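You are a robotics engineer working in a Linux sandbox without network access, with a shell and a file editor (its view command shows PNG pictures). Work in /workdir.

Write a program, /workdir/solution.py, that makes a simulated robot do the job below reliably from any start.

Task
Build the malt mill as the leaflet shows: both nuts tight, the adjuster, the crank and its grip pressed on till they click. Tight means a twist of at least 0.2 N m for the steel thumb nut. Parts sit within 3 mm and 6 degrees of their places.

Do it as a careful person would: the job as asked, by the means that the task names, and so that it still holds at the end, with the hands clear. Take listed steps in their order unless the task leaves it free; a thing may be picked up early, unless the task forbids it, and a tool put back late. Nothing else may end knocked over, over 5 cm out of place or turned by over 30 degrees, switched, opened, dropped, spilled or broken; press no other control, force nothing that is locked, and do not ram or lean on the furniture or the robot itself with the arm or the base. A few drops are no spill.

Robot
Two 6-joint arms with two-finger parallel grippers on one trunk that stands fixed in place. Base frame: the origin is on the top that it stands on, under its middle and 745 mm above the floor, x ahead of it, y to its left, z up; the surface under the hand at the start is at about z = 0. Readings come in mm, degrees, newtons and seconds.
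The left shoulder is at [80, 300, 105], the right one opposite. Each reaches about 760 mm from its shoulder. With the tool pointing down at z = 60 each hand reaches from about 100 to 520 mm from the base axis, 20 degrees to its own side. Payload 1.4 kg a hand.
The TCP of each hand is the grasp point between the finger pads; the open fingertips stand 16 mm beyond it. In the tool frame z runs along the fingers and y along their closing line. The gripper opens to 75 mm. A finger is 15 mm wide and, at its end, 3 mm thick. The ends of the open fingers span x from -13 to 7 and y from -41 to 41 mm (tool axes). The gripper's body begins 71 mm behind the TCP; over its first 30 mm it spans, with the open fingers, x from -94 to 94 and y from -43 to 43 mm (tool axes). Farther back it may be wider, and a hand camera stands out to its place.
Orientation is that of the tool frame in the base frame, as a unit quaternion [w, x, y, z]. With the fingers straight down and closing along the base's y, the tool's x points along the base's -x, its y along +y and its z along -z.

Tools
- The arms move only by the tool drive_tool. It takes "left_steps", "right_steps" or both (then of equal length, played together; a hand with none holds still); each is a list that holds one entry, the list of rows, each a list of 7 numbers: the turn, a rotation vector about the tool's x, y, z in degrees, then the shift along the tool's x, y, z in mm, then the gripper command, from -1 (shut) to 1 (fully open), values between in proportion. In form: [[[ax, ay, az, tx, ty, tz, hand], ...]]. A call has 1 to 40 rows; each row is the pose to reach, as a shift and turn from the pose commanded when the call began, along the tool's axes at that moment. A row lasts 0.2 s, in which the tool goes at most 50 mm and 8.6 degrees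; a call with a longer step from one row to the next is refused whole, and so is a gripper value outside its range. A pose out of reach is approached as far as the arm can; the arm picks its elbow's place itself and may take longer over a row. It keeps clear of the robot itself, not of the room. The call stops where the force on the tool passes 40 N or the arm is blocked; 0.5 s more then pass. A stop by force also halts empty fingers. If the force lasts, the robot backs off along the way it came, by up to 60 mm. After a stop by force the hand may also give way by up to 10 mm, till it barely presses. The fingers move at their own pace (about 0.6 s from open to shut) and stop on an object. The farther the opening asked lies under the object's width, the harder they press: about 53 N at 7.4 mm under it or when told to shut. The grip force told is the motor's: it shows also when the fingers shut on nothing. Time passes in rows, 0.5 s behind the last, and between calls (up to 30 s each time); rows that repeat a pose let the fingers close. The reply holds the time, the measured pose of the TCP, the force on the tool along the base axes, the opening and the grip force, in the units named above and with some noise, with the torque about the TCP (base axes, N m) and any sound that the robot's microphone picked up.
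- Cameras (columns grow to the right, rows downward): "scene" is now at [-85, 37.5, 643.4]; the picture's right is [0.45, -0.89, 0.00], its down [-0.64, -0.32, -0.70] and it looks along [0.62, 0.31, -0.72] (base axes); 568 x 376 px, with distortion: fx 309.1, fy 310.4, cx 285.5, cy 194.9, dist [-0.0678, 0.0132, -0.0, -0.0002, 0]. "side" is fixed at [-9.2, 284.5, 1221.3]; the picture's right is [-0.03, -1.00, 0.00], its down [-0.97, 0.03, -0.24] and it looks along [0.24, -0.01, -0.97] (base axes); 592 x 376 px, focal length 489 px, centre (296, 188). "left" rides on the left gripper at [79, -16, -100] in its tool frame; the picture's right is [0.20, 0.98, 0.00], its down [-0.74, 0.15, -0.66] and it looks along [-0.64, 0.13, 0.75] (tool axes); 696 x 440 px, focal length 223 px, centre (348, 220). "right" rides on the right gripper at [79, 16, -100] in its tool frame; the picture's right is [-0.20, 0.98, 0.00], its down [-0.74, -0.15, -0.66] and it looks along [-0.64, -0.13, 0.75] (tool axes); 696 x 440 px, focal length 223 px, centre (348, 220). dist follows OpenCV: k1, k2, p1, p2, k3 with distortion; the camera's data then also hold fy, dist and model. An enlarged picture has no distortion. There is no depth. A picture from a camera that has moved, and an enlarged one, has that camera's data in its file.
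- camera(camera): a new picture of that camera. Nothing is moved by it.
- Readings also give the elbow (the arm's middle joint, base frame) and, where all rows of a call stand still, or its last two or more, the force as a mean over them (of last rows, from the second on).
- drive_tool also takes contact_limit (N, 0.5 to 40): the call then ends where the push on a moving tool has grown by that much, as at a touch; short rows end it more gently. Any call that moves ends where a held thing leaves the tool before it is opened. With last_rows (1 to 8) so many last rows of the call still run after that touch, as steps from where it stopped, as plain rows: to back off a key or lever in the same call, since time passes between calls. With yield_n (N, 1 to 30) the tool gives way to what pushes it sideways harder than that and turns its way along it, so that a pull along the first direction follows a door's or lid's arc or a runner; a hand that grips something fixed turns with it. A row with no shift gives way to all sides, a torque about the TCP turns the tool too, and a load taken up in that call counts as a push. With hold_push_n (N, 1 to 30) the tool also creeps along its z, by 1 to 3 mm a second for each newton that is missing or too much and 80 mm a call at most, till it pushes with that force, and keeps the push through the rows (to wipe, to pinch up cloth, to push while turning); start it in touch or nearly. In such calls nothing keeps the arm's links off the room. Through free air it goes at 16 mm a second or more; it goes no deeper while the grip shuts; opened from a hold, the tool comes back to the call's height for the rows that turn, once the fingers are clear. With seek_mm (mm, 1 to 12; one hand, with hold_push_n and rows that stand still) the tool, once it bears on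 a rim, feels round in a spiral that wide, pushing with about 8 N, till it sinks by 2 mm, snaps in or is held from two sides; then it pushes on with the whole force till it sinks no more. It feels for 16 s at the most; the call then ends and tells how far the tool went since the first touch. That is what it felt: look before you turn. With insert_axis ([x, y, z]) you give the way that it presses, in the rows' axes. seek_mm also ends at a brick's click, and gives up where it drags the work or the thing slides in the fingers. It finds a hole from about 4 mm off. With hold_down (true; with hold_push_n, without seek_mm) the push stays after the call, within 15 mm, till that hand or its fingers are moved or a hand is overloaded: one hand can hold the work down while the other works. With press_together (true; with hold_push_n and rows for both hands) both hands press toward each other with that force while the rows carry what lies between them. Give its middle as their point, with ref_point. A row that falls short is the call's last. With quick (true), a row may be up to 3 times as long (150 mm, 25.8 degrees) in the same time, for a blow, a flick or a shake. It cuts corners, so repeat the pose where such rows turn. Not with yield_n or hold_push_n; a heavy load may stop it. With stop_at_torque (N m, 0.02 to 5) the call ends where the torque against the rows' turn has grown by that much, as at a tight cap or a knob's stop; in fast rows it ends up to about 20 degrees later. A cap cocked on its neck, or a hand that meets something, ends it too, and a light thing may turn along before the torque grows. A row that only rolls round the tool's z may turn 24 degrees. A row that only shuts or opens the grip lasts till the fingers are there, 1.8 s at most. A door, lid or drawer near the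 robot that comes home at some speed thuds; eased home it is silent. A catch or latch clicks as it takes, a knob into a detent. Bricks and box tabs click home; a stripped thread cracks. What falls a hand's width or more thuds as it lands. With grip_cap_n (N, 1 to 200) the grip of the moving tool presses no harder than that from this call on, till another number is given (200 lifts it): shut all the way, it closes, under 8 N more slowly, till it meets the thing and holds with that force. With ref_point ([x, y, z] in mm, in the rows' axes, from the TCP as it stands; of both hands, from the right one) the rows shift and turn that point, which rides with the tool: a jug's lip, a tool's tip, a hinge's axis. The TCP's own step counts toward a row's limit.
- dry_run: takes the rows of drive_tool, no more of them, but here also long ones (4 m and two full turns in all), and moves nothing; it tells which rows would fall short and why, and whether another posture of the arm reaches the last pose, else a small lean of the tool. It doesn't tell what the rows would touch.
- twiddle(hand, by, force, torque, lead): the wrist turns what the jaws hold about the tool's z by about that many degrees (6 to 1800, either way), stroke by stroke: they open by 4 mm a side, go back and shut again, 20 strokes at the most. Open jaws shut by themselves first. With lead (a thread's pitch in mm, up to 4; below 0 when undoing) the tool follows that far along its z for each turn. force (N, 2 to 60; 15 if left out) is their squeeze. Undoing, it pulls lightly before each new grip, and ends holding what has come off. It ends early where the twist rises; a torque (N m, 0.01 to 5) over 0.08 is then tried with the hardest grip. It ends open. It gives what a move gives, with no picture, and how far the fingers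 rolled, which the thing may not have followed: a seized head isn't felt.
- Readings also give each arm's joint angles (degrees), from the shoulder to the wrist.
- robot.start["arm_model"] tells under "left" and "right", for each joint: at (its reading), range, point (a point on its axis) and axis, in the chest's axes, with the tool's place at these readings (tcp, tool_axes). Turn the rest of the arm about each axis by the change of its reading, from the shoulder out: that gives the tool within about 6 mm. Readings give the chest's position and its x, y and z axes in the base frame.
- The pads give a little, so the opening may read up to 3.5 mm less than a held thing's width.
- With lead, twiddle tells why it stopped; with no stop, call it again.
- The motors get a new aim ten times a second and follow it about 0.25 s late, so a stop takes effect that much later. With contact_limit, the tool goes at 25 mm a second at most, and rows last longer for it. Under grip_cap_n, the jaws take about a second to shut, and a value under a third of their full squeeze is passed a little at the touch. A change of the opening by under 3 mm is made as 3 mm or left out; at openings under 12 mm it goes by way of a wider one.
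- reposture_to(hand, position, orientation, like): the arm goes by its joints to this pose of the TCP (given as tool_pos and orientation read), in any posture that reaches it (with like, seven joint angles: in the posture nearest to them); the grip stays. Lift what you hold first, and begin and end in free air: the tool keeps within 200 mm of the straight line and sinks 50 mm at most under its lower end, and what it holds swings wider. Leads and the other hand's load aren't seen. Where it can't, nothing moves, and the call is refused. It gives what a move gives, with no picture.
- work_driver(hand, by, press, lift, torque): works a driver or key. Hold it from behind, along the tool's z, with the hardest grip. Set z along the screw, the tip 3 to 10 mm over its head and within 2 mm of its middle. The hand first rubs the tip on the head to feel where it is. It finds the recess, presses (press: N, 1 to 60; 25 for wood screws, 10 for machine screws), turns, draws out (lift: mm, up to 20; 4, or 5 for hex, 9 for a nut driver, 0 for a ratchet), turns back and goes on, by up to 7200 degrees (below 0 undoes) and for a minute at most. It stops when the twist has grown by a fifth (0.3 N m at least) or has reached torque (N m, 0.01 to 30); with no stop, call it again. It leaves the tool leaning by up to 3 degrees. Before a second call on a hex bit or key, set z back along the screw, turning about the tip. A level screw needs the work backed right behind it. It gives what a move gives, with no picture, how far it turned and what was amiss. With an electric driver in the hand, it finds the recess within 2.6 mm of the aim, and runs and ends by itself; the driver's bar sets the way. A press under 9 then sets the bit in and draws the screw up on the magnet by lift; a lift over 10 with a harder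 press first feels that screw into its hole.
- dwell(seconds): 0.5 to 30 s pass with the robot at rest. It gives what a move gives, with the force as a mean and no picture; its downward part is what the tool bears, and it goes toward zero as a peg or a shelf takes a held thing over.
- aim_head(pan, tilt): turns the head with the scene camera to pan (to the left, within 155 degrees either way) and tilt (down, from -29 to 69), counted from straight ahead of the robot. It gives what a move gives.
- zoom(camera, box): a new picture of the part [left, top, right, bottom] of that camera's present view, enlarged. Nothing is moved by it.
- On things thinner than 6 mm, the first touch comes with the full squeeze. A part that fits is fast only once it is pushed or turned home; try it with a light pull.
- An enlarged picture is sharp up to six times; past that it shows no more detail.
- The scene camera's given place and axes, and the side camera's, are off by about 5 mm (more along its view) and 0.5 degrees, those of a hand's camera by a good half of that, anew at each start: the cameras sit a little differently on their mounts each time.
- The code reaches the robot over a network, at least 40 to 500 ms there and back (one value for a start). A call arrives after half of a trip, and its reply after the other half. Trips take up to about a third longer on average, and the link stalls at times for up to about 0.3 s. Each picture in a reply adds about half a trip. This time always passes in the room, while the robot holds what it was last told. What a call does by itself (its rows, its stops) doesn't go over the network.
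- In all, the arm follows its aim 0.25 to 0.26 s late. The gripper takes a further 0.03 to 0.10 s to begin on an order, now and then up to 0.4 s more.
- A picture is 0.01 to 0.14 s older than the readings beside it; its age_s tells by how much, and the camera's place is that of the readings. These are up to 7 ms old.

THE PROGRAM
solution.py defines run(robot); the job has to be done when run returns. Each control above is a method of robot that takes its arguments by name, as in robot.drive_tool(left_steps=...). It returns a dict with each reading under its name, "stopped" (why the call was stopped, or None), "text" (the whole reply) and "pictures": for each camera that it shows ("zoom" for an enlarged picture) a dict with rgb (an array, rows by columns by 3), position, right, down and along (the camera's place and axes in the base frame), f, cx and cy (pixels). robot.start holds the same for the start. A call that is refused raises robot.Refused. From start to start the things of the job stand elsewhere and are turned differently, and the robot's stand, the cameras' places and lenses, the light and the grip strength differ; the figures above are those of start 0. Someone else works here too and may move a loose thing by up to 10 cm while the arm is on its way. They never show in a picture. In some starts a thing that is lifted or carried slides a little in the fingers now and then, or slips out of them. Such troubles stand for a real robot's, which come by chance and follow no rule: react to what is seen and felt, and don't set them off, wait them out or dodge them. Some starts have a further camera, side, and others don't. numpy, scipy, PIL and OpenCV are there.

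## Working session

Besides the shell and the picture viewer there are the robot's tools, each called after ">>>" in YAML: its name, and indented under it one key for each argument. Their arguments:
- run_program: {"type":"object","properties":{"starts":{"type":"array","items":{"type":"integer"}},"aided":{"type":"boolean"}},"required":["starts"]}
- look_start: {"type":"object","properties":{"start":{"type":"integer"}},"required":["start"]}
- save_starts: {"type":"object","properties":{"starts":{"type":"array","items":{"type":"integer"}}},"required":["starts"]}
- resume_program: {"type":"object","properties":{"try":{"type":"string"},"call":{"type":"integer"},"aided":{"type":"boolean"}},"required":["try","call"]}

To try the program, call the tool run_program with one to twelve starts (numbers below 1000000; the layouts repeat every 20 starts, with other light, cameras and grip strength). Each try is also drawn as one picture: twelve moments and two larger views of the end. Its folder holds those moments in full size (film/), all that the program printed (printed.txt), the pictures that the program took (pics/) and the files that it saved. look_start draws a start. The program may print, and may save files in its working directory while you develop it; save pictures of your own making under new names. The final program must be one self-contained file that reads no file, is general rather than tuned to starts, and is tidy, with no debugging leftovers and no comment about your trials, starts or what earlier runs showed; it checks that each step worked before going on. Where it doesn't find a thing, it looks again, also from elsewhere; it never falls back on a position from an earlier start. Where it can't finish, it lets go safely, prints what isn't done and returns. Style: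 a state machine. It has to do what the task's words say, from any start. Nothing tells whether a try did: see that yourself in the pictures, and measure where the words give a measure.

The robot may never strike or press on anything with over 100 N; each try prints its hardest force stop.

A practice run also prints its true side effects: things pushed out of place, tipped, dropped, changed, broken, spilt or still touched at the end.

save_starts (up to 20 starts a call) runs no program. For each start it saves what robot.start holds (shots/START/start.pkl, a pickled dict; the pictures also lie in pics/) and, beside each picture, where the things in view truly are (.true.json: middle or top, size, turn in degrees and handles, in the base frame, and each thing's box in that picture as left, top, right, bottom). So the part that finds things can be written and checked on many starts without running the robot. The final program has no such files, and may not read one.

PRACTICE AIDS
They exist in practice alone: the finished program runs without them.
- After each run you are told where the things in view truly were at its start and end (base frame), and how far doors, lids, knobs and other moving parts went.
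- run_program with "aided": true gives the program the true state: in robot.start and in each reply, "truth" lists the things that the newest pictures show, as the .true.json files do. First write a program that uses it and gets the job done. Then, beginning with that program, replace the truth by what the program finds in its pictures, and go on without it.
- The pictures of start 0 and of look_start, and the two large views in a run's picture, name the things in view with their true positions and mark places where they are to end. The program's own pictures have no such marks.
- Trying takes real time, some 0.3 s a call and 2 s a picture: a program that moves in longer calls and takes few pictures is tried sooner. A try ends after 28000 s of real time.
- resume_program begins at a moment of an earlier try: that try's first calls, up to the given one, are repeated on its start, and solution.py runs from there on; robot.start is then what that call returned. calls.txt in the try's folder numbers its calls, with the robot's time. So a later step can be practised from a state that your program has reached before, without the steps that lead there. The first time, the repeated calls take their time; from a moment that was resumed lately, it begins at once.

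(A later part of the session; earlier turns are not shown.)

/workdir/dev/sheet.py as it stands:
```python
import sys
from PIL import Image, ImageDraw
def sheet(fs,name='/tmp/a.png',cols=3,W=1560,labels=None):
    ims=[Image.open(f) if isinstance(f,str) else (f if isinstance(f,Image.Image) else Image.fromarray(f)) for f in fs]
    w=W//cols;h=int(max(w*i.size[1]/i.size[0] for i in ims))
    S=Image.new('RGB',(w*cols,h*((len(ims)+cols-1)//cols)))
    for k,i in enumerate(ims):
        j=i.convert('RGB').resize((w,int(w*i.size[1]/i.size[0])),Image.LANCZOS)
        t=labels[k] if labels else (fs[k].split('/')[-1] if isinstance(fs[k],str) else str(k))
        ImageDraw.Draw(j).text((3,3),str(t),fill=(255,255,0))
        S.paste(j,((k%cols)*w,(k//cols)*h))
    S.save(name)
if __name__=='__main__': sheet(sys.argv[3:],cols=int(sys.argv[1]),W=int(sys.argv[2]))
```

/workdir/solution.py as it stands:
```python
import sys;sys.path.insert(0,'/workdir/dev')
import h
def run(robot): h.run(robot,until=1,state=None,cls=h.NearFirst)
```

>>> run_program:
  starts: [912,1012,1032,1052,1072,1092,1112,1132]

```text
start 912: the program ran to its end; ended at 705 s after 267 calls; force stops 0; side effects: none; picture: runs/041_start912/film.png
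truly, at the start (base frame, mm): bronze bush middle [359.0, 666.0, 20.0], turned -1.0 degrees; bronze bush middle [129.0, 335.0, 8.0], turned 2.0 degrees; bronze bush middle [189.0, 632.0, 20.0], turned -1.0 degrees; bronze bush middle [372.0, 446.0, 20.0], turned -122.0 degrees; long drive roller middle [458.0, 634.0, 28.0], turned 35.0 degrees; short idler roller middle [459.0, 579.0, 28.0], turned -146.0 degrees; white thrust ring middle [196.0, 572.0, 17.0], turned -31.0 degrees; black spacer tube middle [420.0, 150.0, 59.0], turned -90.0 degrees; white thrust ring middle [274.0, 727.0, 5.0], turned 49.0 degrees; black spacer tube middle [420.0, 80.0, 59.0], turned -90.0 degrees; red end plate middle [410.0, 320.0, 27.0], turned -90.0 degrees; steel thumb nut middle [257.0, 82.0, 20.0], turned -114.0 degrees; steel thumb nut middle [271.0, 32.0, 20.0], turned -25.0 degrees; yellow gap adjuster middle [283.0, 176.0, 20.0], turned 31.0 degrees; green crank middle [320.0, 80.0, 46.0], turned 90.0 degrees; wooden crank grip middle [86.0, 66.0, 11.0], turned -17.0 degrees
truly, at the end (base frame, mm): bronze bush middle [265.0, 337.0, 41.0], turned 23.0 degrees; bronze bush middle [113.0, 360.0, 9.0], turned 7.0 degrees; bronze bush middle [189.0, 632.0, 20.0], turned -1.0 degrees; bronze bush middle [372.0, 446.0, 20.0], turned -122.0 degrees; long drive roller middle [458.0, 634.0, 28.0], turned 35.0 degrees; short idler roller middle [459.0, 579.0, 28.0], turned -146.0 degrees; white thrust ring middle [196.0, 572.0, 17.0], turned -31.0 degrees; black spacer tube middle [420.0, 150.0, 59.0], turned -90.0 degrees; white thrust ring middle [274.0, 727.0, 5.0], turned 49.0 degrees; black spacer tube middle [420.0, 80.0, 59.0], turned -90.0 degrees; red end plate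 middle [410.0, 320.0, 27.0], turned -90.0 degrees; steel thumb nut middle [257.0, 82.0, 20.0], turned -114.0 degrees; steel thumb nut middle [271.0, 32.0, 20.0], turned -25.0 degrees; yellow gap adjuster middle [283.0, 176.0, 20.0], turned 31.0 degrees; green crank middle [320.0, 80.0, 46.0], turned 90.0 degrees; wooden crank grip middle [86.0, 66.0, 11.0], turned -17.0 degrees
step 1: no way to draw the bush into the open
step 1: no way to grasp the bush

start 1012: the program ran to its end; ended at 389 s after 168 calls; force stops 0; side effects: none; picture: runs/041_start1012/film.png
truly, at the start (base frame, mm): bronze bush middle [359.0, 666.0, 20.0], turned -1.0 degrees; bronze bush middle [189.0, 632.0, 20.0], turned -1.0 degrees; bronze bush middle [372.0, 446.0, 20.0], turned -122.0 degrees; long drive roller middle [458.0, 634.0, 28.0], turned 35.0 degrees; short idler roller middle [459.0, 579.0, 28.0], turned -146.0 degrees; white thrust ring middle [196.0, 572.0, 17.0], turned -31.0 degrees; black spacer tube middle [420.0, 150.0, 59.0], turned -90.0 degrees; white thrust ring middle [274.0, 727.0, 5.0], turned 49.0 degrees; black spacer tube middle [420.0, 80.0, 59.0], turned -90.0 degrees; red end plate middle [410.0, 320.0, 27.0], turned -90.0 degrees; steel thumb nut middle [257.0, 82.0, 20.0], turned -114.0 degrees; steel thumb nut middle [271.0, 32.0, 20.0], turned -25.0 degrees; yellow gap adjuster middle [283.0, 176.0, 20.0], turned 31.0 degrees; green crank middle [320.0, 80.0, 46.0], turned 90.0 degrees; wooden crank grip middle [86.0, 66.0, 11.0], turned -17.0 degrees; gypsum pot middle [410.0, -225.0, 12.0], turned -90.0 degrees
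truly, at the end (base frame, mm): bronze bush middle [359.0, 666.0, 20.0], turned -1.0 degrees; bronze bush middle [264.0, 337.0, 41.0], turned -26.0 degrees; bronze bush middle [189.0, 632.0, 20.0], turned -1.0 degrees; bronze bush middle [372.0, 446.0, 20.0], turned -122.0 degrees; long drive roller middle [458.0, 634.0, 28.0], turned 35.0 degrees; short idler roller middle [459.0, 579.0, 28.0], turned -146.0 degrees; white thrust ring middle [196.0, 572.0, 17.0], turned -31.0 degrees; black spacer tube middle [420.0, 150.0, 59.0], turned -90.0 degrees; white thrust ring middle [274.0, 727.0, 5.0], turned 49.0 degrees; black spacer tube middle [420.0, 80.0, 59.0], turned -90.0 degrees; red end plate middle [410.0, 320.0, 27.0], turned -90.0 degrees; steel thumb nut middle [257.0, 82.0, 20.0], turned -114.0 degrees; steel thumb nut middle [271.0, 32.0, 20.0], turned -25.0 degrees; yellow gap adjuster middle [283.0, 176.0, 20.0], turned 31.0 degrees; green crank middle [320.0, 80.0, 46.0], turned 90.0 degrees; wooden crank grip middle [86.0, 66.0, 11.0], turned -17.0 degrees

start 1032: the program ran to its end; ended at 471 s after 197 calls; force stops 0; side effects: none; picture: runs/041_start1032/film.png
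truly, at the start (base frame, mm): bronze bush middle [359.0, 666.0, 20.0], turned -1.0 degrees; bronze bush middle [189.0, 632.0, 20.0], turned -1.0 degrees; bronze bush middle [372.0, 446.0, 20.0], turned -122.0 degrees; long drive roller middle [458.0, 634.0, 28.0], turned 35.0 degrees; short idler roller middle [459.0, 579.0, 28.0], turned -146.0 degrees; white thrust ring middle [196.0, 572.0, 17.0], turned -31.0 degrees; black spacer tube middle [420.0, 150.0, 59.0], turned -90.0 degrees; white thrust ring middle [274.0, 727.0, 5.0], turned 49.0 degrees; black spacer tube middle [420.0, 80.0, 59.0], turned -90.0 degrees; red end plate middle [410.0, 320.0, 27.0], turned -90.0 degrees; steel thumb nut middle [257.0, 82.0, 20.0], turned -114.0 degrees; steel thumb nut middle [271.0, 32.0, 20.0], turned -25.0 degrees; yellow gap adjuster middle [283.0, 176.0, 20.0], turned 31.0 degrees; green crank middle [320.0, 80.0, 46.0], turned 90.0 degrees; wooden crank grip middle [86.0, 66.0, 11.0], turned -17.0 degrees; gypsum pot middle [410.0, -225.0, 12.0], turned -90.0 degrees
truly, at the end (base frame, mm): bronze bush middle [359.0, 666.0, 20.0], turned -1.0 degrees; bronze bush middle [265.0, 337.0, 41.0], turned -88.0 degrees; bronze bush middle [189.0, 632.0, 20.0], turned -1.0 degrees; bronze bush middle [372.0, 446.0, 20.0], turned -122.0 degrees; long drive roller middle [458.0, 634.0, 28.0], turned 35.0 degrees; short idler roller middle [459.0, 579.0, 28.0], turned -146.0 degrees; white thrust ring middle [196.0, 572.0, 17.0], turned -31.0 degrees; black spacer tube middle [420.0, 150.0, 59.0], turned -90.0 degrees; white thrust ring middle [274.0, 727.0, 5.0], turned 49.0 degrees; black spacer tube middle [420.0, 80.0, 59.0], turned -90.0 degrees; red end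 plate middle [410.0, 320.0, 27.0], turned -90.0 degrees; steel thumb nut middle [257.0, 82.0, 20.0], turned -114.0 degrees; steel thumb nut middle [271.0, 32.0, 20.0], turned -25.0 degrees; yellow gap adjuster middle [283.0, 176.0, 20.0], turned 31.0 degrees; green crank middle [320.0, 80.0, 46.0], turned 90.0 degrees; wooden crank grip middle [86.0, 66.0, 11.0], turned -17.0 degrees
step 1: the bush is not where it was
step 1: the bush is gone from its place

start 1052: the program ran to its end; ended at 422 s after 159 calls; force stops 0; side effects: none; picture: runs/041_start1052/film.png
truly, at the start (base frame, mm): bronze bush middle [359.0, 666.0, 20.0], turned -1.0 degrees; bronze bush middle [189.0, 632.0, 20.0], turned -1.0 degrees; bronze bush middle [372.0, 446.0, 20.0], turned -122.0 degrees; long drive roller middle [458.0, 634.0, 28.0], turned 35.0 degrees; short idler roller middle [459.0, 579.0, 28.0], turned -146.0 degrees; white thrust ring middle [196.0, 572.0, 17.0], turned -31.0 degrees; black spacer tube middle [420.0, 150.0, 59.0], turned -90.0 degrees; white thrust ring middle [274.0, 727.0, 5.0], turned 49.0 degrees; black spacer tube middle [420.0, 80.0, 59.0], turned -90.0 degrees; red end plate middle [410.0, 320.0, 27.0], turned -90.0 degrees; steel thumb nut middle [257.0, 82.0, 20.0], turned -114.0 degrees; steel thumb nut middle [271.0, 32.0, 20.0], turned -25.0 degrees; yellow gap adjuster middle [283.0, 176.0, 20.0], turned 31.0 degrees; green crank middle [320.0, 80.0, 46.0], turned 90.0 degrees; wooden crank grip middle [86.0, 66.0, 11.0], turned -17.0 degrees; gypsum pot middle [410.0, -225.0, 12.0], turned -90.0 degrees
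truly, at the end (base frame, mm): bronze bush middle [359.0, 666.0, 20.0], turned -1.0 degrees; bronze bush middle [264.0, 337.0, 41.0], turned -29.0 degrees; bronze bush middle [189.0, 632.0, 20.0], turned -1.0 degrees; bronze bush middle [372.0, 446.0, 20.0], turned -122.0 degrees; long drive roller middle [458.0, 634.0, 28.0], turned 35.0 degrees; short idler roller middle [459.0, 579.0, 28.0], turned -146.0 degrees; white thrust ring middle [196.0, 572.0, 17.0], turned -31.0 degrees; black spacer tube middle [420.0, 150.0, 59.0], turned -90.0 degrees; white thrust ring middle [274.0, 727.0, 5.0], turned 49.0 degrees; black spacer tube middle [420.0, 80.0, 59.0], turned -90.0 degrees; red end plate middle [410.0, 320.0, 27.0], turned -90.0 degrees; steel thumb nut middle [257.0, 82.0, 20.0], turned -114.0 degrees; steel thumb nut middle [271.0, 32.0, 20.0], turned -25.0 degrees; yellow gap adjuster middle [283.0, 176.0, 20.0], turned 31.0 degrees; green crank middle [320.0, 80.0, 46.0], turned 90.0 degrees; wooden crank grip middle [86.0, 66.0, 11.0], turned -17.0 degrees

start 1072: the program ran to its end; ended at 417 s after 178 calls; force stops 0; side effects: none; picture: runs/041_start1072/film.png
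truly, at the start (base frame, mm): bronze bush middle [359.0, 666.0, 20.0], turned -1.0 degrees; bronze bush middle [129.0, 335.0, 8.0], turned 2.0 degrees; bronze bush middle [189.0, 632.0, 20.0], turned -1.0 degrees; bronze bush middle [372.0, 446.0, 20.0], turned -122.0 degrees; long drive roller middle [458.0, 634.0, 28.0], turned 35.0 degrees; short idler roller middle [459.0, 579.0, 28.0], turned -146.0 degrees; white thrust ring middle [196.0, 572.0, 17.0], turned -31.0 degrees; black spacer tube middle [420.0, 150.0, 59.0], turned -90.0 degrees; white thrust ring middle [274.0, 727.0, 5.0], turned 49.0 degrees; black spacer tube middle [420.0, 80.0, 59.0], turned -90.0 degrees; red end plate middle [410.0, 320.0, 27.0], turned -90.0 degrees; steel thumb nut middle [257.0, 82.0, 20.0], turned -114.0 degrees; steel thumb nut middle [271.0, 32.0, 20.0], turned -25.0 degrees; yellow gap adjuster middle [283.0, 176.0, 20.0], turned 31.0 degrees; green crank middle [320.0, 80.0, 46.0], turned 90.0 degrees; wooden crank grip middle [86.0, 66.0, 11.0], turned -17.0 degrees
truly, at the end (base frame, mm): bronze bush middle [359.0, 666.0, 20.0], turned -1.0 degrees; bronze bush middle [265.0, 336.0, 41.0], turned -123.0 degrees; bronze bush middle [189.0, 632.0, 20.0], turned -1.0 degrees; bronze bush middle [372.0, 446.0, 20.0], turned -122.0 degrees; long drive roller middle [458.0, 634.0, 28.0], turned 35.0 degrees; short idler roller middle [459.0, 579.0, 28.0], turned -146.0 degrees; white thrust ring middle [196.0, 572.0, 17.0], turned -31.0 degrees; black spacer tube middle [420.0, 150.0, 59.0], turned -90.0 degrees; white thrust ring middle [274.0, 727.0, 5.0], turned 49.0 degrees; black spacer tube middle [420.0, 80.0, 59.0], turned -90.0 degrees; red end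 plate middle [410.0, 320.0, 27.0], turned -90.0 degrees; steel thumb nut middle [257.0, 82.0, 20.0], turned -114.0 degrees; steel thumb nut middle [271.0, 32.0, 20.0], turned -25.0 degrees; yellow gap adjuster middle [283.0, 176.0, 20.0], turned 31.0 degrees; green crank middle [320.0, 80.0, 46.0], turned 90.0 degrees; wooden crank grip middle [86.0, 66.0, 11.0], turned -17.0 degrees

start 1092: the program ran to its end; ended at 416 s after 179 calls; force stops 0; side effects: none; picture: runs/041_start1092/film.png
truly, at the start (base frame, mm): bronze bush middle [359.0, 666.0, 20.0], turned -1.0 degrees; bronze bush middle [129.0, 335.0, 8.0], turned 2.0 degrees; bronze bush middle [189.0, 632.0, 20.0], turned -1.0 degrees; bronze bush middle [372.0, 446.0, 20.0], turned -122.0 degrees; long drive roller middle [458.0, 634.0, 28.0], turned 35.0 degrees; short idler roller middle [459.0, 579.0, 28.0], turned -146.0 degrees; white thrust ring middle [196.0, 572.0, 17.0], turned -31.0 degrees; black spacer tube middle [420.0, 150.0, 59.0], turned -90.0 degrees; white thrust ring middle [274.0, 727.0, 5.0], turned 49.0 degrees; black spacer tube middle [420.0, 80.0, 59.0], turned -90.0 degrees; red end plate middle [410.0, 320.0, 27.0], turned -90.0 degrees; steel thumb nut middle [257.0, 82.0, 20.0], turned -114.0 degrees; steel thumb nut middle [271.0, 32.0, 20.0], turned -25.0 degrees; yellow gap adjuster middle [283.0, 176.0, 20.0], turned 31.0 degrees; green crank middle [320.0, 80.0, 46.0], turned 90.0 degrees; wooden crank grip middle [86.0, 66.0, 11.0], turned -17.0 degrees
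truly, at the end (base frame, mm): bronze bush middle [359.0, 666.0, 20.0], turned -1.0 degrees; bronze bush middle [265.0, 337.0, 41.0], turned -120.0 degrees; bronze bush middle [189.0, 632.0, 20.0], turned -1.0 degrees; bronze bush middle [372.0, 446.0, 20.0], turned -122.0 degrees; long drive roller middle [458.0, 634.0, 28.0], turned 35.0 degrees; short idler roller middle [459.0, 579.0, 28.0], turned -146.0 degrees; white thrust ring middle [196.0, 572.0, 17.0], turned -31.0 degrees; black spacer tube middle [420.0, 150.0, 59.0], turned -90.0 degrees; white thrust ring middle [274.0, 727.0, 5.0], turned 49.0 degrees; black spacer tube middle [420.0, 80.0, 59.0], turned -90.0 degrees; red end plate middle [410.0, 320.0, 27.0], turned -90.0 degrees; steel thumb nut middle [257.0, 82.0, 20.0], turned -114.0 degrees; steel thumb nut middle [271.0, 32.0, 20.0], turned -25.0 degrees; yellow gap adjuster middle [283.0, 176.0, 20.0], turned 31.0 degrees; green crank middle [320.0, 80.0, 46.0], turned 90.0 degrees; wooden crank grip middle [86.0, 66.0, 11.0], turned -17.0 degrees

start 1112: the program ran to its end; ended at 505 s after 180 calls; force stops 0; side effects: none; picture: runs/041_start1112/film.png
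truly, at the start (base frame, mm): bronze bush middle [359.0, 666.0, 20.0], turned -1.0 degrees; bronze bush middle [129.0, 335.0, 8.0], turned 2.0 degrees; bronze bush middle [189.0, 632.0, 20.0], turned -1.0 degrees; bronze bush middle [372.0, 446.0, 20.0], turned -122.0 degrees; long drive roller middle [458.0, 634.0, 28.0], turned 35.0 degrees; short idler roller middle [459.0, 579.0, 28.0], turned -146.0 degrees; white thrust ring middle [196.0, 572.0, 17.0], turned -31.0 degrees; black spacer tube middle [420.0, 150.0, 59.0], turned -90.0 degrees; white thrust ring middle [274.0, 727.0, 5.0], turned 49.0 degrees; black spacer tube middle [420.0, 80.0, 59.0], turned -90.0 degrees; red end plate middle [410.0, 320.0, 27.0], turned -90.0 degrees; steel thumb nut middle [257.0, 82.0, 20.0], turned -114.0 degrees; steel thumb nut middle [271.0, 32.0, 20.0], turned -25.0 degrees; yellow gap adjuster middle [283.0, 176.0, 20.0], turned 31.0 degrees; green crank middle [320.0, 80.0, 46.0], turned 90.0 degrees; wooden crank grip middle [86.0, 66.0, 11.0], turned -17.0 degrees
truly, at the end (base frame, mm): bronze bush middle [359.0, 666.0, 20.0], turned -1.0 degrees; bronze bush middle [265.0, 336.0, 41.0], turned -130.0 degrees; bronze bush middle [189.0, 632.0, 20.0], turned -1.0 degrees; bronze bush middle [372.0, 446.0, 20.0], turned -122.0 degrees; long drive roller middle [458.0, 634.0, 28.0], turned 35.0 degrees; short idler roller middle [459.0, 579.0, 28.0], turned -146.0 degrees; white thrust ring middle [196.0, 572.0, 17.0], turned -31.0 degrees; black spacer tube middle [420.0, 150.0, 59.0], turned -90.0 degrees; white thrust ring middle [274.0, 727.0, 5.0], turned 49.0 degrees; black spacer tube middle [420.0, 80.0, 59.0], turned -90.0 degrees; red end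 plate middle [410.0, 320.0, 27.0], turned -90.0 degrees; steel thumb nut middle [257.0, 82.0, 20.0], turned -114.0 degrees; steel thumb nut middle [271.0, 32.0, 20.0], turned -25.0 degrees; yellow gap adjuster middle [283.0, 176.0, 20.0], turned 31.0 degrees; green crank middle [320.0, 80.0, 46.0], turned 90.0 degrees; wooden crank grip middle [86.0, 66.0, 11.0], turned -17.0 degrees

start 1132: the program ran to its end; ended at 403 s after 178 calls; force stops 0; side effects: none; picture: runs/041_start1132/film.png
truly, at the start (base frame, mm): bronze bush middle [359.0, 666.0, 20.0], turned -1.0 degrees; bronze bush middle [129.0, 335.0, 8.0], turned 2.0 degrees; bronze bush middle [189.0, 632.0, 20.0], turned -1.0 degrees; bronze bush middle [372.0, 446.0, 20.0], turned -122.0 degrees; long drive roller middle [458.0, 634.0, 28.0], turned 35.0 degrees; short idler roller middle [459.0, 579.0, 28.0], turned -146.0 degrees; white thrust ring middle [196.0, 572.0, 17.0], turned -31.0 degrees; black spacer tube middle [420.0, 150.0, 59.0], turned -90.0 degrees; white thrust ring middle [274.0, 727.0, 5.0], turned 49.0 degrees; black spacer tube middle [420.0, 80.0, 59.0], turned -90.0 degrees; red end plate middle [410.0, 320.0, 27.0], turned -90.0 degrees; steel thumb nut middle [257.0, 82.0, 20.0], turned -114.0 degrees; steel thumb nut middle [271.0, 32.0, 20.0], turned -25.0 degrees; yellow gap adjuster middle [283.0, 176.0, 20.0], turned 31.0 degrees; green crank middle [320.0, 80.0, 46.0], turned 90.0 degrees; wooden crank grip middle [86.0, 66.0, 11.0], turned -17.0 degrees
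truly, at the end (base frame, mm): bronze bush middle [359.0, 666.0, 20.0], turned -1.0 degrees; bronze bush middle [265.0, 337.0, 41.0], turned 5.0 degrees; bronze bush middle [189.0, 632.0, 20.0], turned -1.0 degrees; bronze bush middle [372.0, 446.0, 20.0], turned -122.0 degrees; long drive roller middle [458.0, 634.0, 28.0], turned 35.0 degrees; short idler roller middle [459.0, 579.0, 28.0], turned -146.0 degrees; white thrust ring middle [196.0, 572.0, 17.0], turned -31.0 degrees; black spacer tube middle [420.0, 150.0, 59.0], turned -90.0 degrees; white thrust ring middle [274.0, 727.0, 5.0], turned 49.0 degrees; black spacer tube middle [420.0, 80.0, 59.0], turned -90.0 degrees; red end plate middle [410.0, 320.0, 27.0], turned -90.0 degrees; steel thumb nut middle [257.0, 82.0, 20.0], turned -114.0 degrees; steel thumb nut middle [271.0, 32.0, 20.0], turned -25.0 degrees; yellow gap adjuster middle [283.0, 176.0, 20.0], turned 31.0 degrees; green crank middle [320.0, 80.0, 46.0], turned 90.0 degrees; wooden crank grip middle [86.0, 66.0, 11.0], turned -17.0 degrees
step 1: the bush is not where it was
step 1: the bush is gone from its place
```

```bash
cd /workdir; ./build; for s in 912 1012 1032 1052 1072 1092 1112 1132; do echo "== $s"; grep -E "^(drag|dragged|TROUBLE|PLAN|cal |ROBOT|DONE)|^study bush|^STATE (DRAG|SURVEY)" runs/041_start$s/log.txt | cut -c1-190 | sed 's/^cal .*\] \[/cal [/' ; done
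```

```text
2753 lines; over 120: 0 ; leftovers: []
== 912
cal [ 0.  0.  0.2 3.5 -1.1 -0.2] @26
STATE SURVEY t=52 cpu=2 @26
study bush bush 0.93 [-0.4 0.9 -0.1 -0.6 -1.3 -0.3] #17 #18 @109
STATE DRAG t=238 cpu=20 @109
drag [ 0. 60. 0.] 6.10 [0. 0. 8.2] [111.5 333.9  8.3] tilt22/-105 z31 [1.4 0.7 2.1] [0. 1. 7.1] @114
dragged [ 8.4  9.3 -10.6] [ 0.3 -1. -0.3] @115
study bush bush -0.48 [ 24.1 60.5 -33.9 12.6 19.8 12.4] #20 #21 @122
STATE SURVEY t=291 cpu=21 @122
study bush bush 0.79 [ 8. 16.8 6. -0.6 -1.3 -0.4] #22 #23 @138
STATE DRAG t=331 cpu=19 @138
drag [-24.6 91.8  0. ] 6.10 [ 0.  0. 12.8] [115.3 342.7  9.6] tilt22/-90 z37 [ 1. -0.5 0.2] [-0.4 0.7 6.5] @144
dragged [ 8.5 5.7 -9.7] [ 0. -0.8 0.5] @145
study bush bush -0.38 [-14.4 -16.9 116.9 20.  13.  2.6] #25 #26 @152
STATE SURVEY t=386 cpu=20 @152
study bush bush 0.83 [ -4.2 -15.5 -2.9  0.8 -0.8  0.2] #27 #28 @168
study bush bush 0.89 [ 2.2 11.1 1.1 -2.1 -0.7 2.5] #29 #30 @173
STATE DRAG t=439 cpu=18 @173
drag [ 0. 95. 0.] 0 [ 0. -31.  -3.1] [106.8 344.9  9.4] tilt27/-105 z20 [ 1.1 0.8 -0.1] [-0.4 -0.4 1.3] @179
dragged [ 2.4 -1.6 -0.6] [ 0.1 -1.6 -0.4] @180
study bush bush -0.30 [ -4.5 -14.2 -29.6  9.5 -2.  -1. ] #31 #32 @187
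STATE SURVEY t=496 cpu=14 @187
study bush bush 0.91 [-0.2 3.  1.2 0.2 -0.3 -0.5] #33 #34 @203
study bush bush 0.69 [ 5.3 -18.4 -5.6 -1.2 -1.3  0.7] #35 #36 @208
STATE DRAG t=551 cpu=20 @208
TROUBLE 0 DRAG Trouble('no way to draw the bush into the open')  @208
study bush bush 0.92 [-3.3 13.4 4.4 -0.2 1.7 0.9] #39 #40 @219
TROUBLE 0 GRASP Trouble('no way to grasp the bush')  @219
study bush bush 1.03 [ 0.1 -0.1 -3.  1.4 -2.3 2.6] #43 #44 @230
PLAN 0 bush 17.91 22 32 tilt0/126 z37 tilt0/149 z60 True (0, 0) @230
DONE 0 bush 0.73 704.20 @267
== 1012
cal [ 0.  0.1 0.1 3.6 -1.1 -0.3] @26
STATE SURVEY t=59 cpu=2 @26
study bush bush 0.75 [0. 0.5 3. 0.2 0.5 1.9] #17 #18 @110
STATE DRAG t=248 cpu=20 @110
drag [ 0. 60. 0.] 0 [ -0. -31.  -1.1] [111.5 333.9  9. ] tilt39/165 z20 [-1.1 -0.7 -0.7] [ 0.5 -0.2 0. ] @117
dragged [-1.3 -4.1 0.5] [ 0. -0.4 2. ] @118
study bush bush 0.95 [ 0.2 0.8 -2.9 -0.5 -7.8 0.1] #20 #21 @125
study bush bush 1.03 [-0.4 0.2 -0.  0.6 -1.1 -1.6] #22 #23 @130
PLAN 0 bush 20.45 22 32 tilt0/-179 z26 tilt0/149 z61 True (0, 0) @130
DONE 0 bush 0.05 388.10 @168
== 1032
cal [ 0.  0.  0.2 3.6 -1.1 0.2] @26
STATE SURVEY t=52 cpu=2 @26
study bush bush 0.96 [-0.1 0.5 -0.  0.6 -0.4 -0.1] #17 #18 @109
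STATE DRAG t=232 cpu=20 @109
TROUBLE 0 DRAG Trouble('the bush is not where it was')  @113
study bush bush -0.37 [-37.1 84.4 21.6 -22.8  5.2 10.3] #22 #23 @124
TROUBLE 0 INSPECT Trouble('the bush is gone from its place')  @124
STATE SURVEY t=312 cpu=1 @130
study bush bush 1.03 [ 0.1 0.3 -3. -1.4 -0.7 1.3] #26 #27 @146
STATE DRAG t=350 cpu=19 @146
drag [ 0. 60. 0.] 0 [ 0. -31.  -1.1] [104.6 364.1  9.5] tilt31/-90 z22 [ 0.  0.3 -0.1] [0.6 0.4 1. ] @152
dragged [-0.7 -6.2 1.8] [-0.1 -1.  1.1] @153
study bush bush 0.99 [ 0.3 0.3 -3.1 -1.1 -6.4 -2.6] #28 #29 @160
study bush bush 1.03 [ 0.3 -0.5 6.2 1.2 0.1 1.6] #30 #31 @165
PLAN 0 bush 20.54 22 32 tilt19/-117 z26 tilt19/149 z61 True (0, 0) @165
DONE 0 bush 0.01 470.90 @197
== 1052
cal [ 0. -0.  0.1 3.6 -1.1 -0.2] @26
STATE SURVEY t=66 cpu=2 @26
study bush bush 1.01 [-0.9 -0.3 -0.  0.3 -0.9 0.7] #15 #16 @106
STATE DRAG t=270 cpu=20 @106
drag [ 0. 60. 0.] 0 [ -0. -31.  -1.1] [111.9 334.5  8.3] tilt39/165 z19 [0.2 0.4 0.4] [-1.  0.4 -0.3] @112
dragged [-1.2 -5.1 2.6] [-0.8 -0.7 1.4] @113
study bush bush 1.01 [ 0.7 0.4 -6.  0.4 -9.4 -0.4] #18 #19 @120
study bush bush 0.98 [-0.  0.  3.  1.1 1.3 0.3] #20 #21 @125
PLAN 0 bush 20.26 22 32 tilt0/-176 z26 tilt0/149 z61 True (0, 0) @125
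DONE 0 bush 1.38 420.60 @159
== 1072
cal [ 0.  0.  0.  3.7 -1.1 0.1] @26
STATE SURVEY t=54 cpu=2 @26
study bush bush 0.99 [-1.6 -1.2 -9.2 1.1 -0.  1.2] #15 #16 @106
STATE DRAG t=228 cpu=20 @106
drag [ 0. 60. 0.] 0 [ 0. -31.  -1.2] [112.1 334.2  8.8] tilt39/165 z19 [ 0.2 0.2 -0.5] [0.8 0.4 0.2] @113
dragged [-0.4 -5.4 2.6] [-0.1 -0.3 0.7] @114
study bush bush 1.00 [ 1.7 0.9 -5.4 -0.8 -8.6 0.4] #18 #19 @121
study bush bush 1.01 [ 0.5 0.8 -0.1 1.3 -0.5 -0.1] #20 #21 @126
STATE DRAG t=299 cpu=19 @126
drag [-15.5 58.  0. ] 0 [ 6.7 -25.1 -1.1] [113.6 380.1  8.7] tilt19/-90 z22 [1. 0.6 0.7] [ 0.7 -0.4 0.7] @132
dragged [-2.5 -3.9 0.5] [ 1.2 -1.8 0.5] @133
study bush bush 0.99 [-0.9 -0.3 3. -0.3 -5.4 0.4] #22 #23 @140
study bush bush 0.99 [ 0.1 -0.3 6. -0.6 -0.3 -0.1] #24 #25 @145
PLAN 0 bush 17.41 22 32 tilt0/-77 z26 tilt0/149 z60 True (0, 0) @145
DONE 0 bush -1.57 416.60 @178
== 1092
cal [ 0.  0.2 -0.  3.7 -1.1 -0.4] @26
STATE SURVEY t=57 cpu=2 @26
study bush bush 0.98 [-0.1 0.9 -3.  0.3 -0.9 1.7] #17 #18 @109
STATE DRAG t=229 cpu=20 @109
drag [ 0. 60. 0.] 0 [ 0. -31.  -1.1] [111.8 334.4  9.1] tilt39/165 z20 [0.5 0.2 0.6] [-0.7 -0.2 0.1] @114
dragged [-0.8 -4.6 3.2] [-0.2 -1.2 -0.2] @115
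study bush bush 0.99 [ 0.6  0.2  0.  -1.2 -10.7 -2. ] #20 #21 @122
study bush bush 0.99 [-0.3 -0.3 6. -0. -0.3 0.1] #22 #23 @127
STATE DRAG t=296 cpu=19 @127
drag [-15.5 58.  0. ] 0 [ 6.7 -25.1 -1. ] [111.3 379.  8.6] tilt19/-90 z22 [ 0. -0.2 -0.9] [ 0.2 -1.4 0.5] @133
dragged [-2. -5.3 1.6] [0.2 0. 1.4] @134
study bush bush 1.01 [-0.5 0.  0.  1.9 -5.3 -0.5] #24 #25 @141
study bush bush 1.01 [ 0.6 0.4 3. -0.7 0.1 0.7] #26 #27 @146
PLAN 0 bush 17.45 22 32 tilt0/-81 z25 tilt0/149 z60 True (0, 0) @146
DONE 0 bush 0.44 416.00 @179
== 1112
cal [ 0. -0.  0.1 3.6 -1.1 -0.1] @28
STATE SURVEY t=65 cpu=2 @28
study bush bush 0.97 [ 0.8 -0.2 0.2 0.2 -0.  1.9] #17 #18 @112
STATE DRAG t=289 cpu=20 @112
drag [ 0. 60. 0.] 0 [ 0. -31.  -1.1] [111.5 334.  9. ] tilt39/165 z20 [ 0.6 -0.9 1. ] [ 0. -0.5 0.8] @118
dragged [-1. -6.1 3.4] [-0.6 -0.7 0.3] @119
study bush bush 0.98 [ -0.3  0.6  2.9 -3.4 -11.  0.2] #20 #21 @126
study bush bush 1.01 [ 0.2 -0.1 0.1 2.1 -0.6 -2.7] #22 #23 @131
STATE DRAG t=368 cpu=19 @131
drag [-15.5 58.  0. ] 0 [ 6.7 -25.1 -1.1] [111.6 377.8  7.7] tilt19/-90 z21 [ 0.9 -0.5 0.7] [0.1 0.3 0.4] @137
dragged [-1.9 -4.6 1.7] [ 0.2 -0.9 1.5] @138
study bush bush 1.02 [-0.5 0.6 -3. -1. -5.9 0.1] #24 #25 @145
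study bush bush 1.01 [ 0.2 0.5 -0.1 -0.2 -0.5 0.7] #26 #27 @150
PLAN 0 bush 17.52 22 32 tilt0/-72 z25 tilt0/149 z60 True (0, 0) @150
DONE 0 bush 1.19 503.10 @180
== 1132
cal [ 0.  0.1 0.2 3.5 -1.1 -0.2] @26
STATE SURVEY t=50 cpu=2 @26
study bush bush 0.99 [-0.2 1.3 2.9 -0.9 -1.2 0.9] #15 #16 @107
STATE DRAG t=226 cpu=21 @107
TROUBLE 0 DRAG Trouble('the bush is not where it was')  @112
study bush bush -0.63 [-80.3 37.2 151.8 20.1 14.8  0.3] #20 #21 @123
TROUBLE 0 INSPECT Trouble('the bush is gone from its place')  @123
STATE SURVEY t=296 cpu=1 @129
study bush bush 0.96 [0.4 0.1 9.1 0.1 0.6 0.8] #24 #25 @145
PLAN 0 bush 26.28 22 32 tilt9/171 z25 tilt10/173 z61 True (0, 0) @145
DONE 0 bush -0.82 402.70 @178
```

```bash
cd /workdir/runs; python ../dev/sheet.py 5 1750 $(for n in 019 022 023 024 027 028 029 030 031 033 034 035 036 039 040; do ls 041_start912/ov/$n.jpg; done) 041_start1032/ov/018.jpg 041_start1032/ov/019.jpg 041_start1032/ov/026.jpg 041_start1132/ov/017.jpg 041_start1132/ov/024.jpg; grep -E "^(sight|found)" 041_start1032/log.txt 041_start1132/log.txt | cut -c1-150 | head -12; grep -E "^(found|sight)" 041_start912/log.txt | cut -c1-150 | tail -12
```

```text
041_start1032/log.txt:found [('ring', np.float64(1.29), [182.0, 572.0, 16.0]), ('ring', np.float64(1.14), [261.0, 726.0, 4.0]), ('tube', np.float64(1.
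041_start1032/log.txt:sight bush 0.09 0.08 [ 0. -0.  0.  0.6 -0.3 0.3] #19 @113
041_start1032/log.txt:found [('bush', np.float64(1.02), [106.0, 365.0, 8.0])] @141
041_start1032/log.txt:sight bush 0.66 0.66 [-0.  0. -0. -0.6 -0.5 -0.4] #32 @167
041_start1032/log.txt:sight bush 0.64 0.64 [-0.  0. -0. -0.4 -0.8 -0.3] #33 @170
041_start1032/log.txt:sight bush 0.61 0.62 [-0.  0. -0. -0.5 -0.5 -0.3] #34 @173
041_start1132/log.txt:found [('ring', np.float64(1.34), [182.0, 572.0, 15.0]), ('ring', np.float64(1.15), [261.0, 727.0, 3.0]), ('tube', np.float64(1.
041_start1132/log.txt:sight bush 0.05 0.05 [ 0.  0. -0.  1. -0.1 -0. ] #17 @112
041_start1132/log.txt:found [('bush', np.float64(1.15), [110.0, 242.0, 7.0])] @140
041_start1132/log.txt:sight bush 0.65 0.67 [-0.  0.1 0. -1.3 0.6 -0.4] #26 @147
041_start1132/log.txt:sight bush 0.56 0.56 [-0.  0.1 0. -1.5 0.4 -0.3] #27 @150
041_start1132/log.txt:sight bush 0.52 0.53 [-0.  0.1 0. -1.3 -0.1 0.1] #28 @154
found [('tube', np.float64(1.23), [402.0, 148.0, 59.0]), ('ring', np.float64(1.15), [182.0, 572.0, 17.0]), ('ring', np.float64(1.15), [260.0, 727.0, 3
sight bush 0.51 0.52 [-0.1 -0.  0.1 -0.5 -0.6 -0.1] #19 @112
found [('bush', np.float64(0.95), [117.0, 345.0, 9.0])] @133
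sight bush 0.48 0.47 [-0.5 -0.2 1.2 -0.9 -0.8 0.6] #24 @142
found [('bush', np.float64(0.93), [108.0, 346.0, 7.0])] @163
found [('bush', np.float64(0.91), [97.0, 361.0, 9.0])] @198
sight bush 0.57 0.57 [ 0.  0. -0.  0.9 0.6 0.3] #45 @232
sight bush 0.55 0.55 [0. 0. 0. 1. 0.3 0.3] #46 @237
sight bush 0.57 0.57 [0. 0. 0. 1.1 0. 0.3] #47 @242
```

View /tmp/a.png

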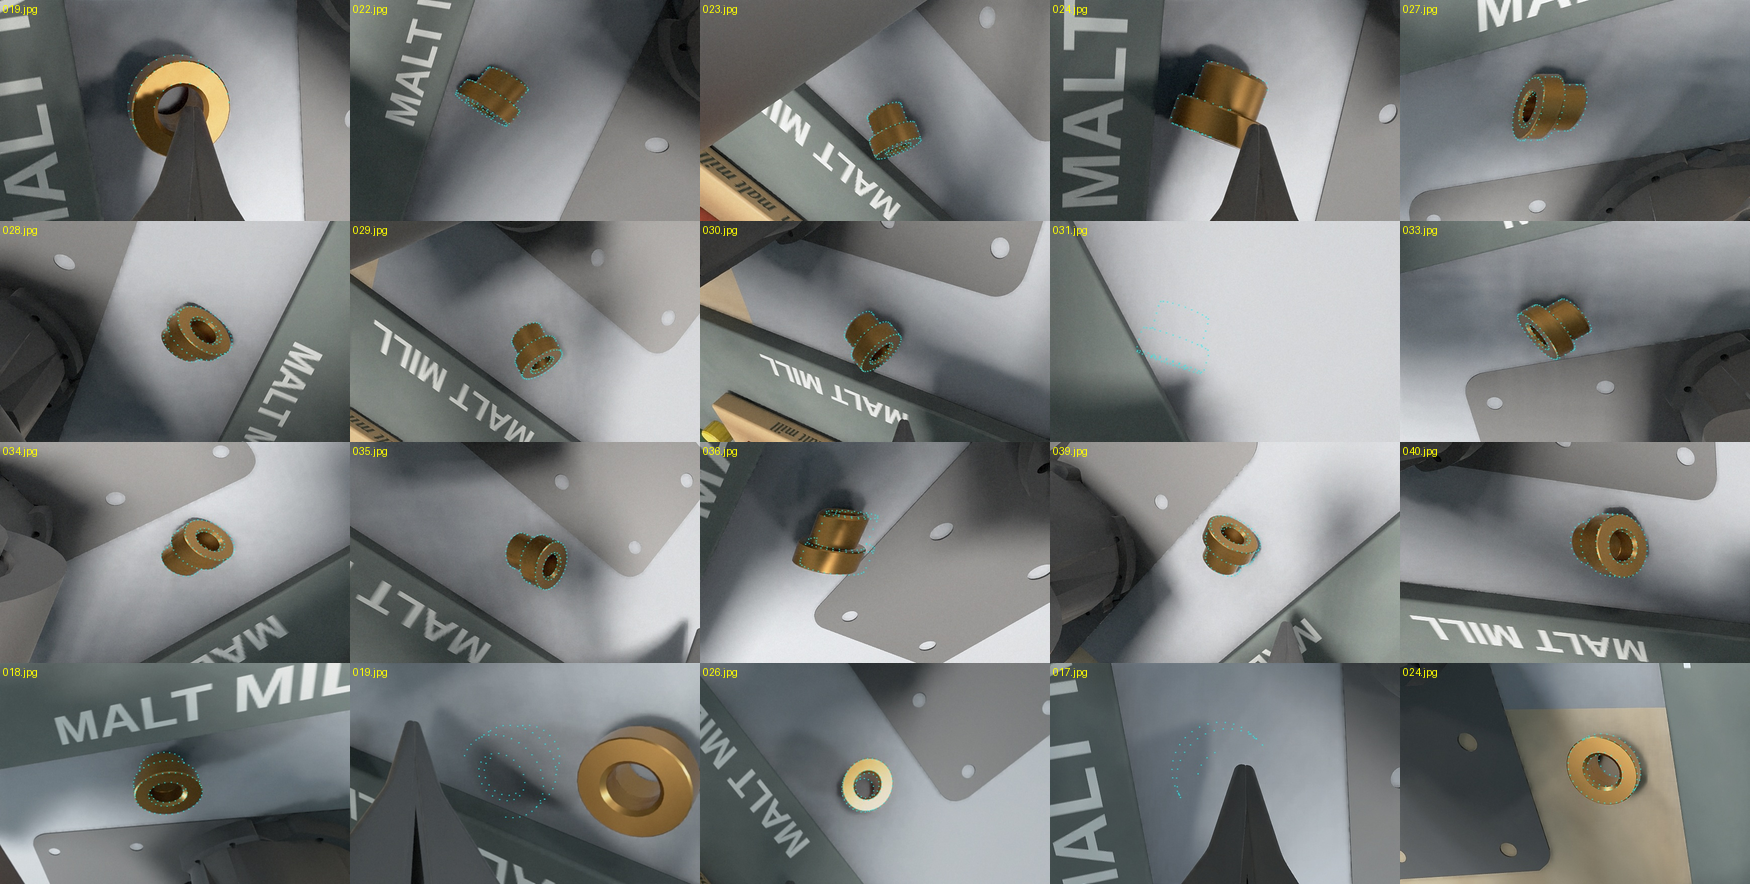

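```bash
cd /workdir; ls; ls dev | head -100; md5sum solution.py dev/clean_038.py.bak; cat dev/v5.py
```

```text
__pycache__
build
dev
go
pics
runs
shots
solution.py
src
start0
__pycache__
b1.py
b10.py
b11.py
b12.py
b2.py
b3.py
b4.py
b5.py
b6.py
b7.py
b8.py
b9.py
body.pkl
c1.py
cal0.py
clean_038.py.bak
d1.py
d10.py
d2.py
d3.py
d4.py
d5.py
d6.py
d9.py
dims.py
e1.py
e2.py
e3.py
e4.py
e5.py
e6.py
e7.py
ed.py
errm.py
exp0.py
f1.py
fake.py
g1.py
h.py
h_old.py
kin0.py
lib.py
n1.py
old_sift_calib.py
p1.py
p2.py
p3.py
p4.py
p5.py
q1.py
q2.py
q3.py
q4.py
q5.py
q6.py
q7.py
q8.py
q9.py
r1.py
r2.py
s1.py
s2.py
sfm.py
sheet.py
t1.py
t10.py
t11.py
t12.py
t13.py
t14.py
t15.py
t16.py
t17.py
t18.py
t19.py
t2.py
t20.py
t21.py
t22.py
t23.py
t24.py
t25.py
t26.py
t27.py
t28.py
t29.py
t3.py
t30.py
t31.py
t32.py
t33.py
t34.py
t4.py
t5.py
t6.py
t7.py
t8.py
t9.py
t_cal.py
06c60d9bf9229592494d57f0eb305897  solution.py
6b36430291641f79976e8444dfa19073  dev/clean_038.py.bak
from lib import *
import resource
def show(b,part,tag):
    room=b.room;t=time.time()
    try: tool,way,push=plan_drag(room,part)
    except Trouble as e: print(tag,e,'%.0fs'%(time.time()-t));return
    t=time.time()-t
    path=room.way_out(shift(8*UP)@tool,SHUT);g=room.gaps(path,SHUT).min(1)
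    try: r=room.route(b.arm.target,path[-1],SHUT)[1].min()
    except Trouble: r=-99
    v=View(dict(rgb=np.zeros((440,696,3),'u1'),f=FOCAL,cx=348,cy=220),None,0);v.tool=shift(8*UP)@tool;v.camera=v.tool@CAMERA_MOUNT
    G=room.gaps(room.calibration.solve(shift(np.linspace(0,way,6))@tool),SHUT,things=room.without(part))
    print(tag,'push',push,'way',way[:2].round(),'tip',(apply(tool,FINGERTIP)-part.middle()).round(),describe(tool),'own',G[:,1].round(1),'things %.1f'%G[:,2:].min(),'in %.1f..%.1f route %.0f'%(g.min(),g[-1],r),'shows %.2f'%v.among(room.things,part).shows(part.skin()).mean(),'%.0fs'%t,resource.getrusage(0).ru_maxrss//1000,flush=True)
if sys.argv[1]=='a':
  for run in ('032_start432','030_start312','036_start512'):
    try:
        st=sorted(int(f[:-4]) for f in os.listdir('../runs/%s/states'%run))
        b=load_state('../runs/%s/states/%d.pkl'%(run,st[2]),None)
    except Exception as e: print(run,e);continue
    b.room.shyness=0;b.room.dislike=np.zeros((3,3))
    part=min([p for p in b.loose if p.kind is BUSH],key=lambda p:length(p.middle()-ARM_FOOT));show(b,part,run+str(part.middle().round()))
  grip=[p for p in b.loose if p.kind is GRIP][0];show(b,grip,'grip'+str(grip.middle().round()))
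else:
  b=load_state('../runs/036_start512/states/801.pkl',None);part=b.now.part;b.room.dislike=np.zeros((3,3))
  for name,turns,x,y in (('stand',(0,0),113,335),('flipped',(0,180),119,350),('lie x',(0,90),107,350),('lie y',(90,0),113,365),('lie y',(90,0),107,385)):
    part.frame=shift([x,y,0])@BUSH.resting(turns);show(b,part,'%s %d %d'%(name,x,y))
```

```bash
cd /workdir; wc -l src/* 2>/dev/null || wc -l dev/src/*; cat build 2>/dev/null; cat go 2>/dev/null
```

```text
    24 src/a_head.py
   178 src/b_kin.py
    59 src/c_calib.py
   136 src/d_shapes.py
   244 src/e_vision.py
   237 src/f_parts.py
   174 src/g_room.py
   142 src/h_arm.py
    65 src/i_eye.py
   304 src/j_find.py
   284 src/k_plan.py
   551 src/l_hand.py
   387 src/m_builder.py
  2785 total
#!/usr/bin/env python
"""./build [out]: src -> one clean file"""
import ast,glob,re,sys
src=''.join(open(f).read() for f in sorted(glob.glob('/workdir/src/*.py')))
tree=ast.parse(src);lines=src.split('\n');drop=set()
for n in ast.walk(tree):
    if isinstance(n,ast.Expr) and isinstance(n.value,ast.Call) and re.match(r'\s*(log\(|LOG\.)',lines[n.lineno-1]):
        drop|=set(range(n.lineno-1,n.end_lineno))
drop|={i for i,l in enumerate(lines) if l.endswith('# dev')}
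out='\n'.join(l for i,l in enumerate(lines) if i not in drop)
ast.parse(out)
open(sys.argv[1] if len(sys.argv)>1 else '/workdir/solution.py','w').write(out)
print(len(out.split('\n')),'lines; over 120:',sum(len(l)>120 for l in out.split('\n')),'; leftovers:',re.findall(r'\b(?:log|LOG|describe|traceback|open)\b[(.\[]',re.sub(r'np\.log\(','',out)))
#!/bin/bash
# ./go UNTIL [run:call ...]   env: CLS FIX SUB
u=$1; shift; d=""; for a in "$@"; do s=${a#*start}; d="$d ${s%%:*}:'$a',"; done
[ -n "$d" ] && st="{$d}" || st=None
printf "import sys;sys.path.insert(0,'/workdir/dev')\nimport h\ndef run(robot): h.run(robot,until=$u,state=$st${CLS:+,cls=h.$CLS}${FIX:+,fix=h.$FIX}${SUB:+,subset=$SUB})\n" > /workdir/solution.py
```

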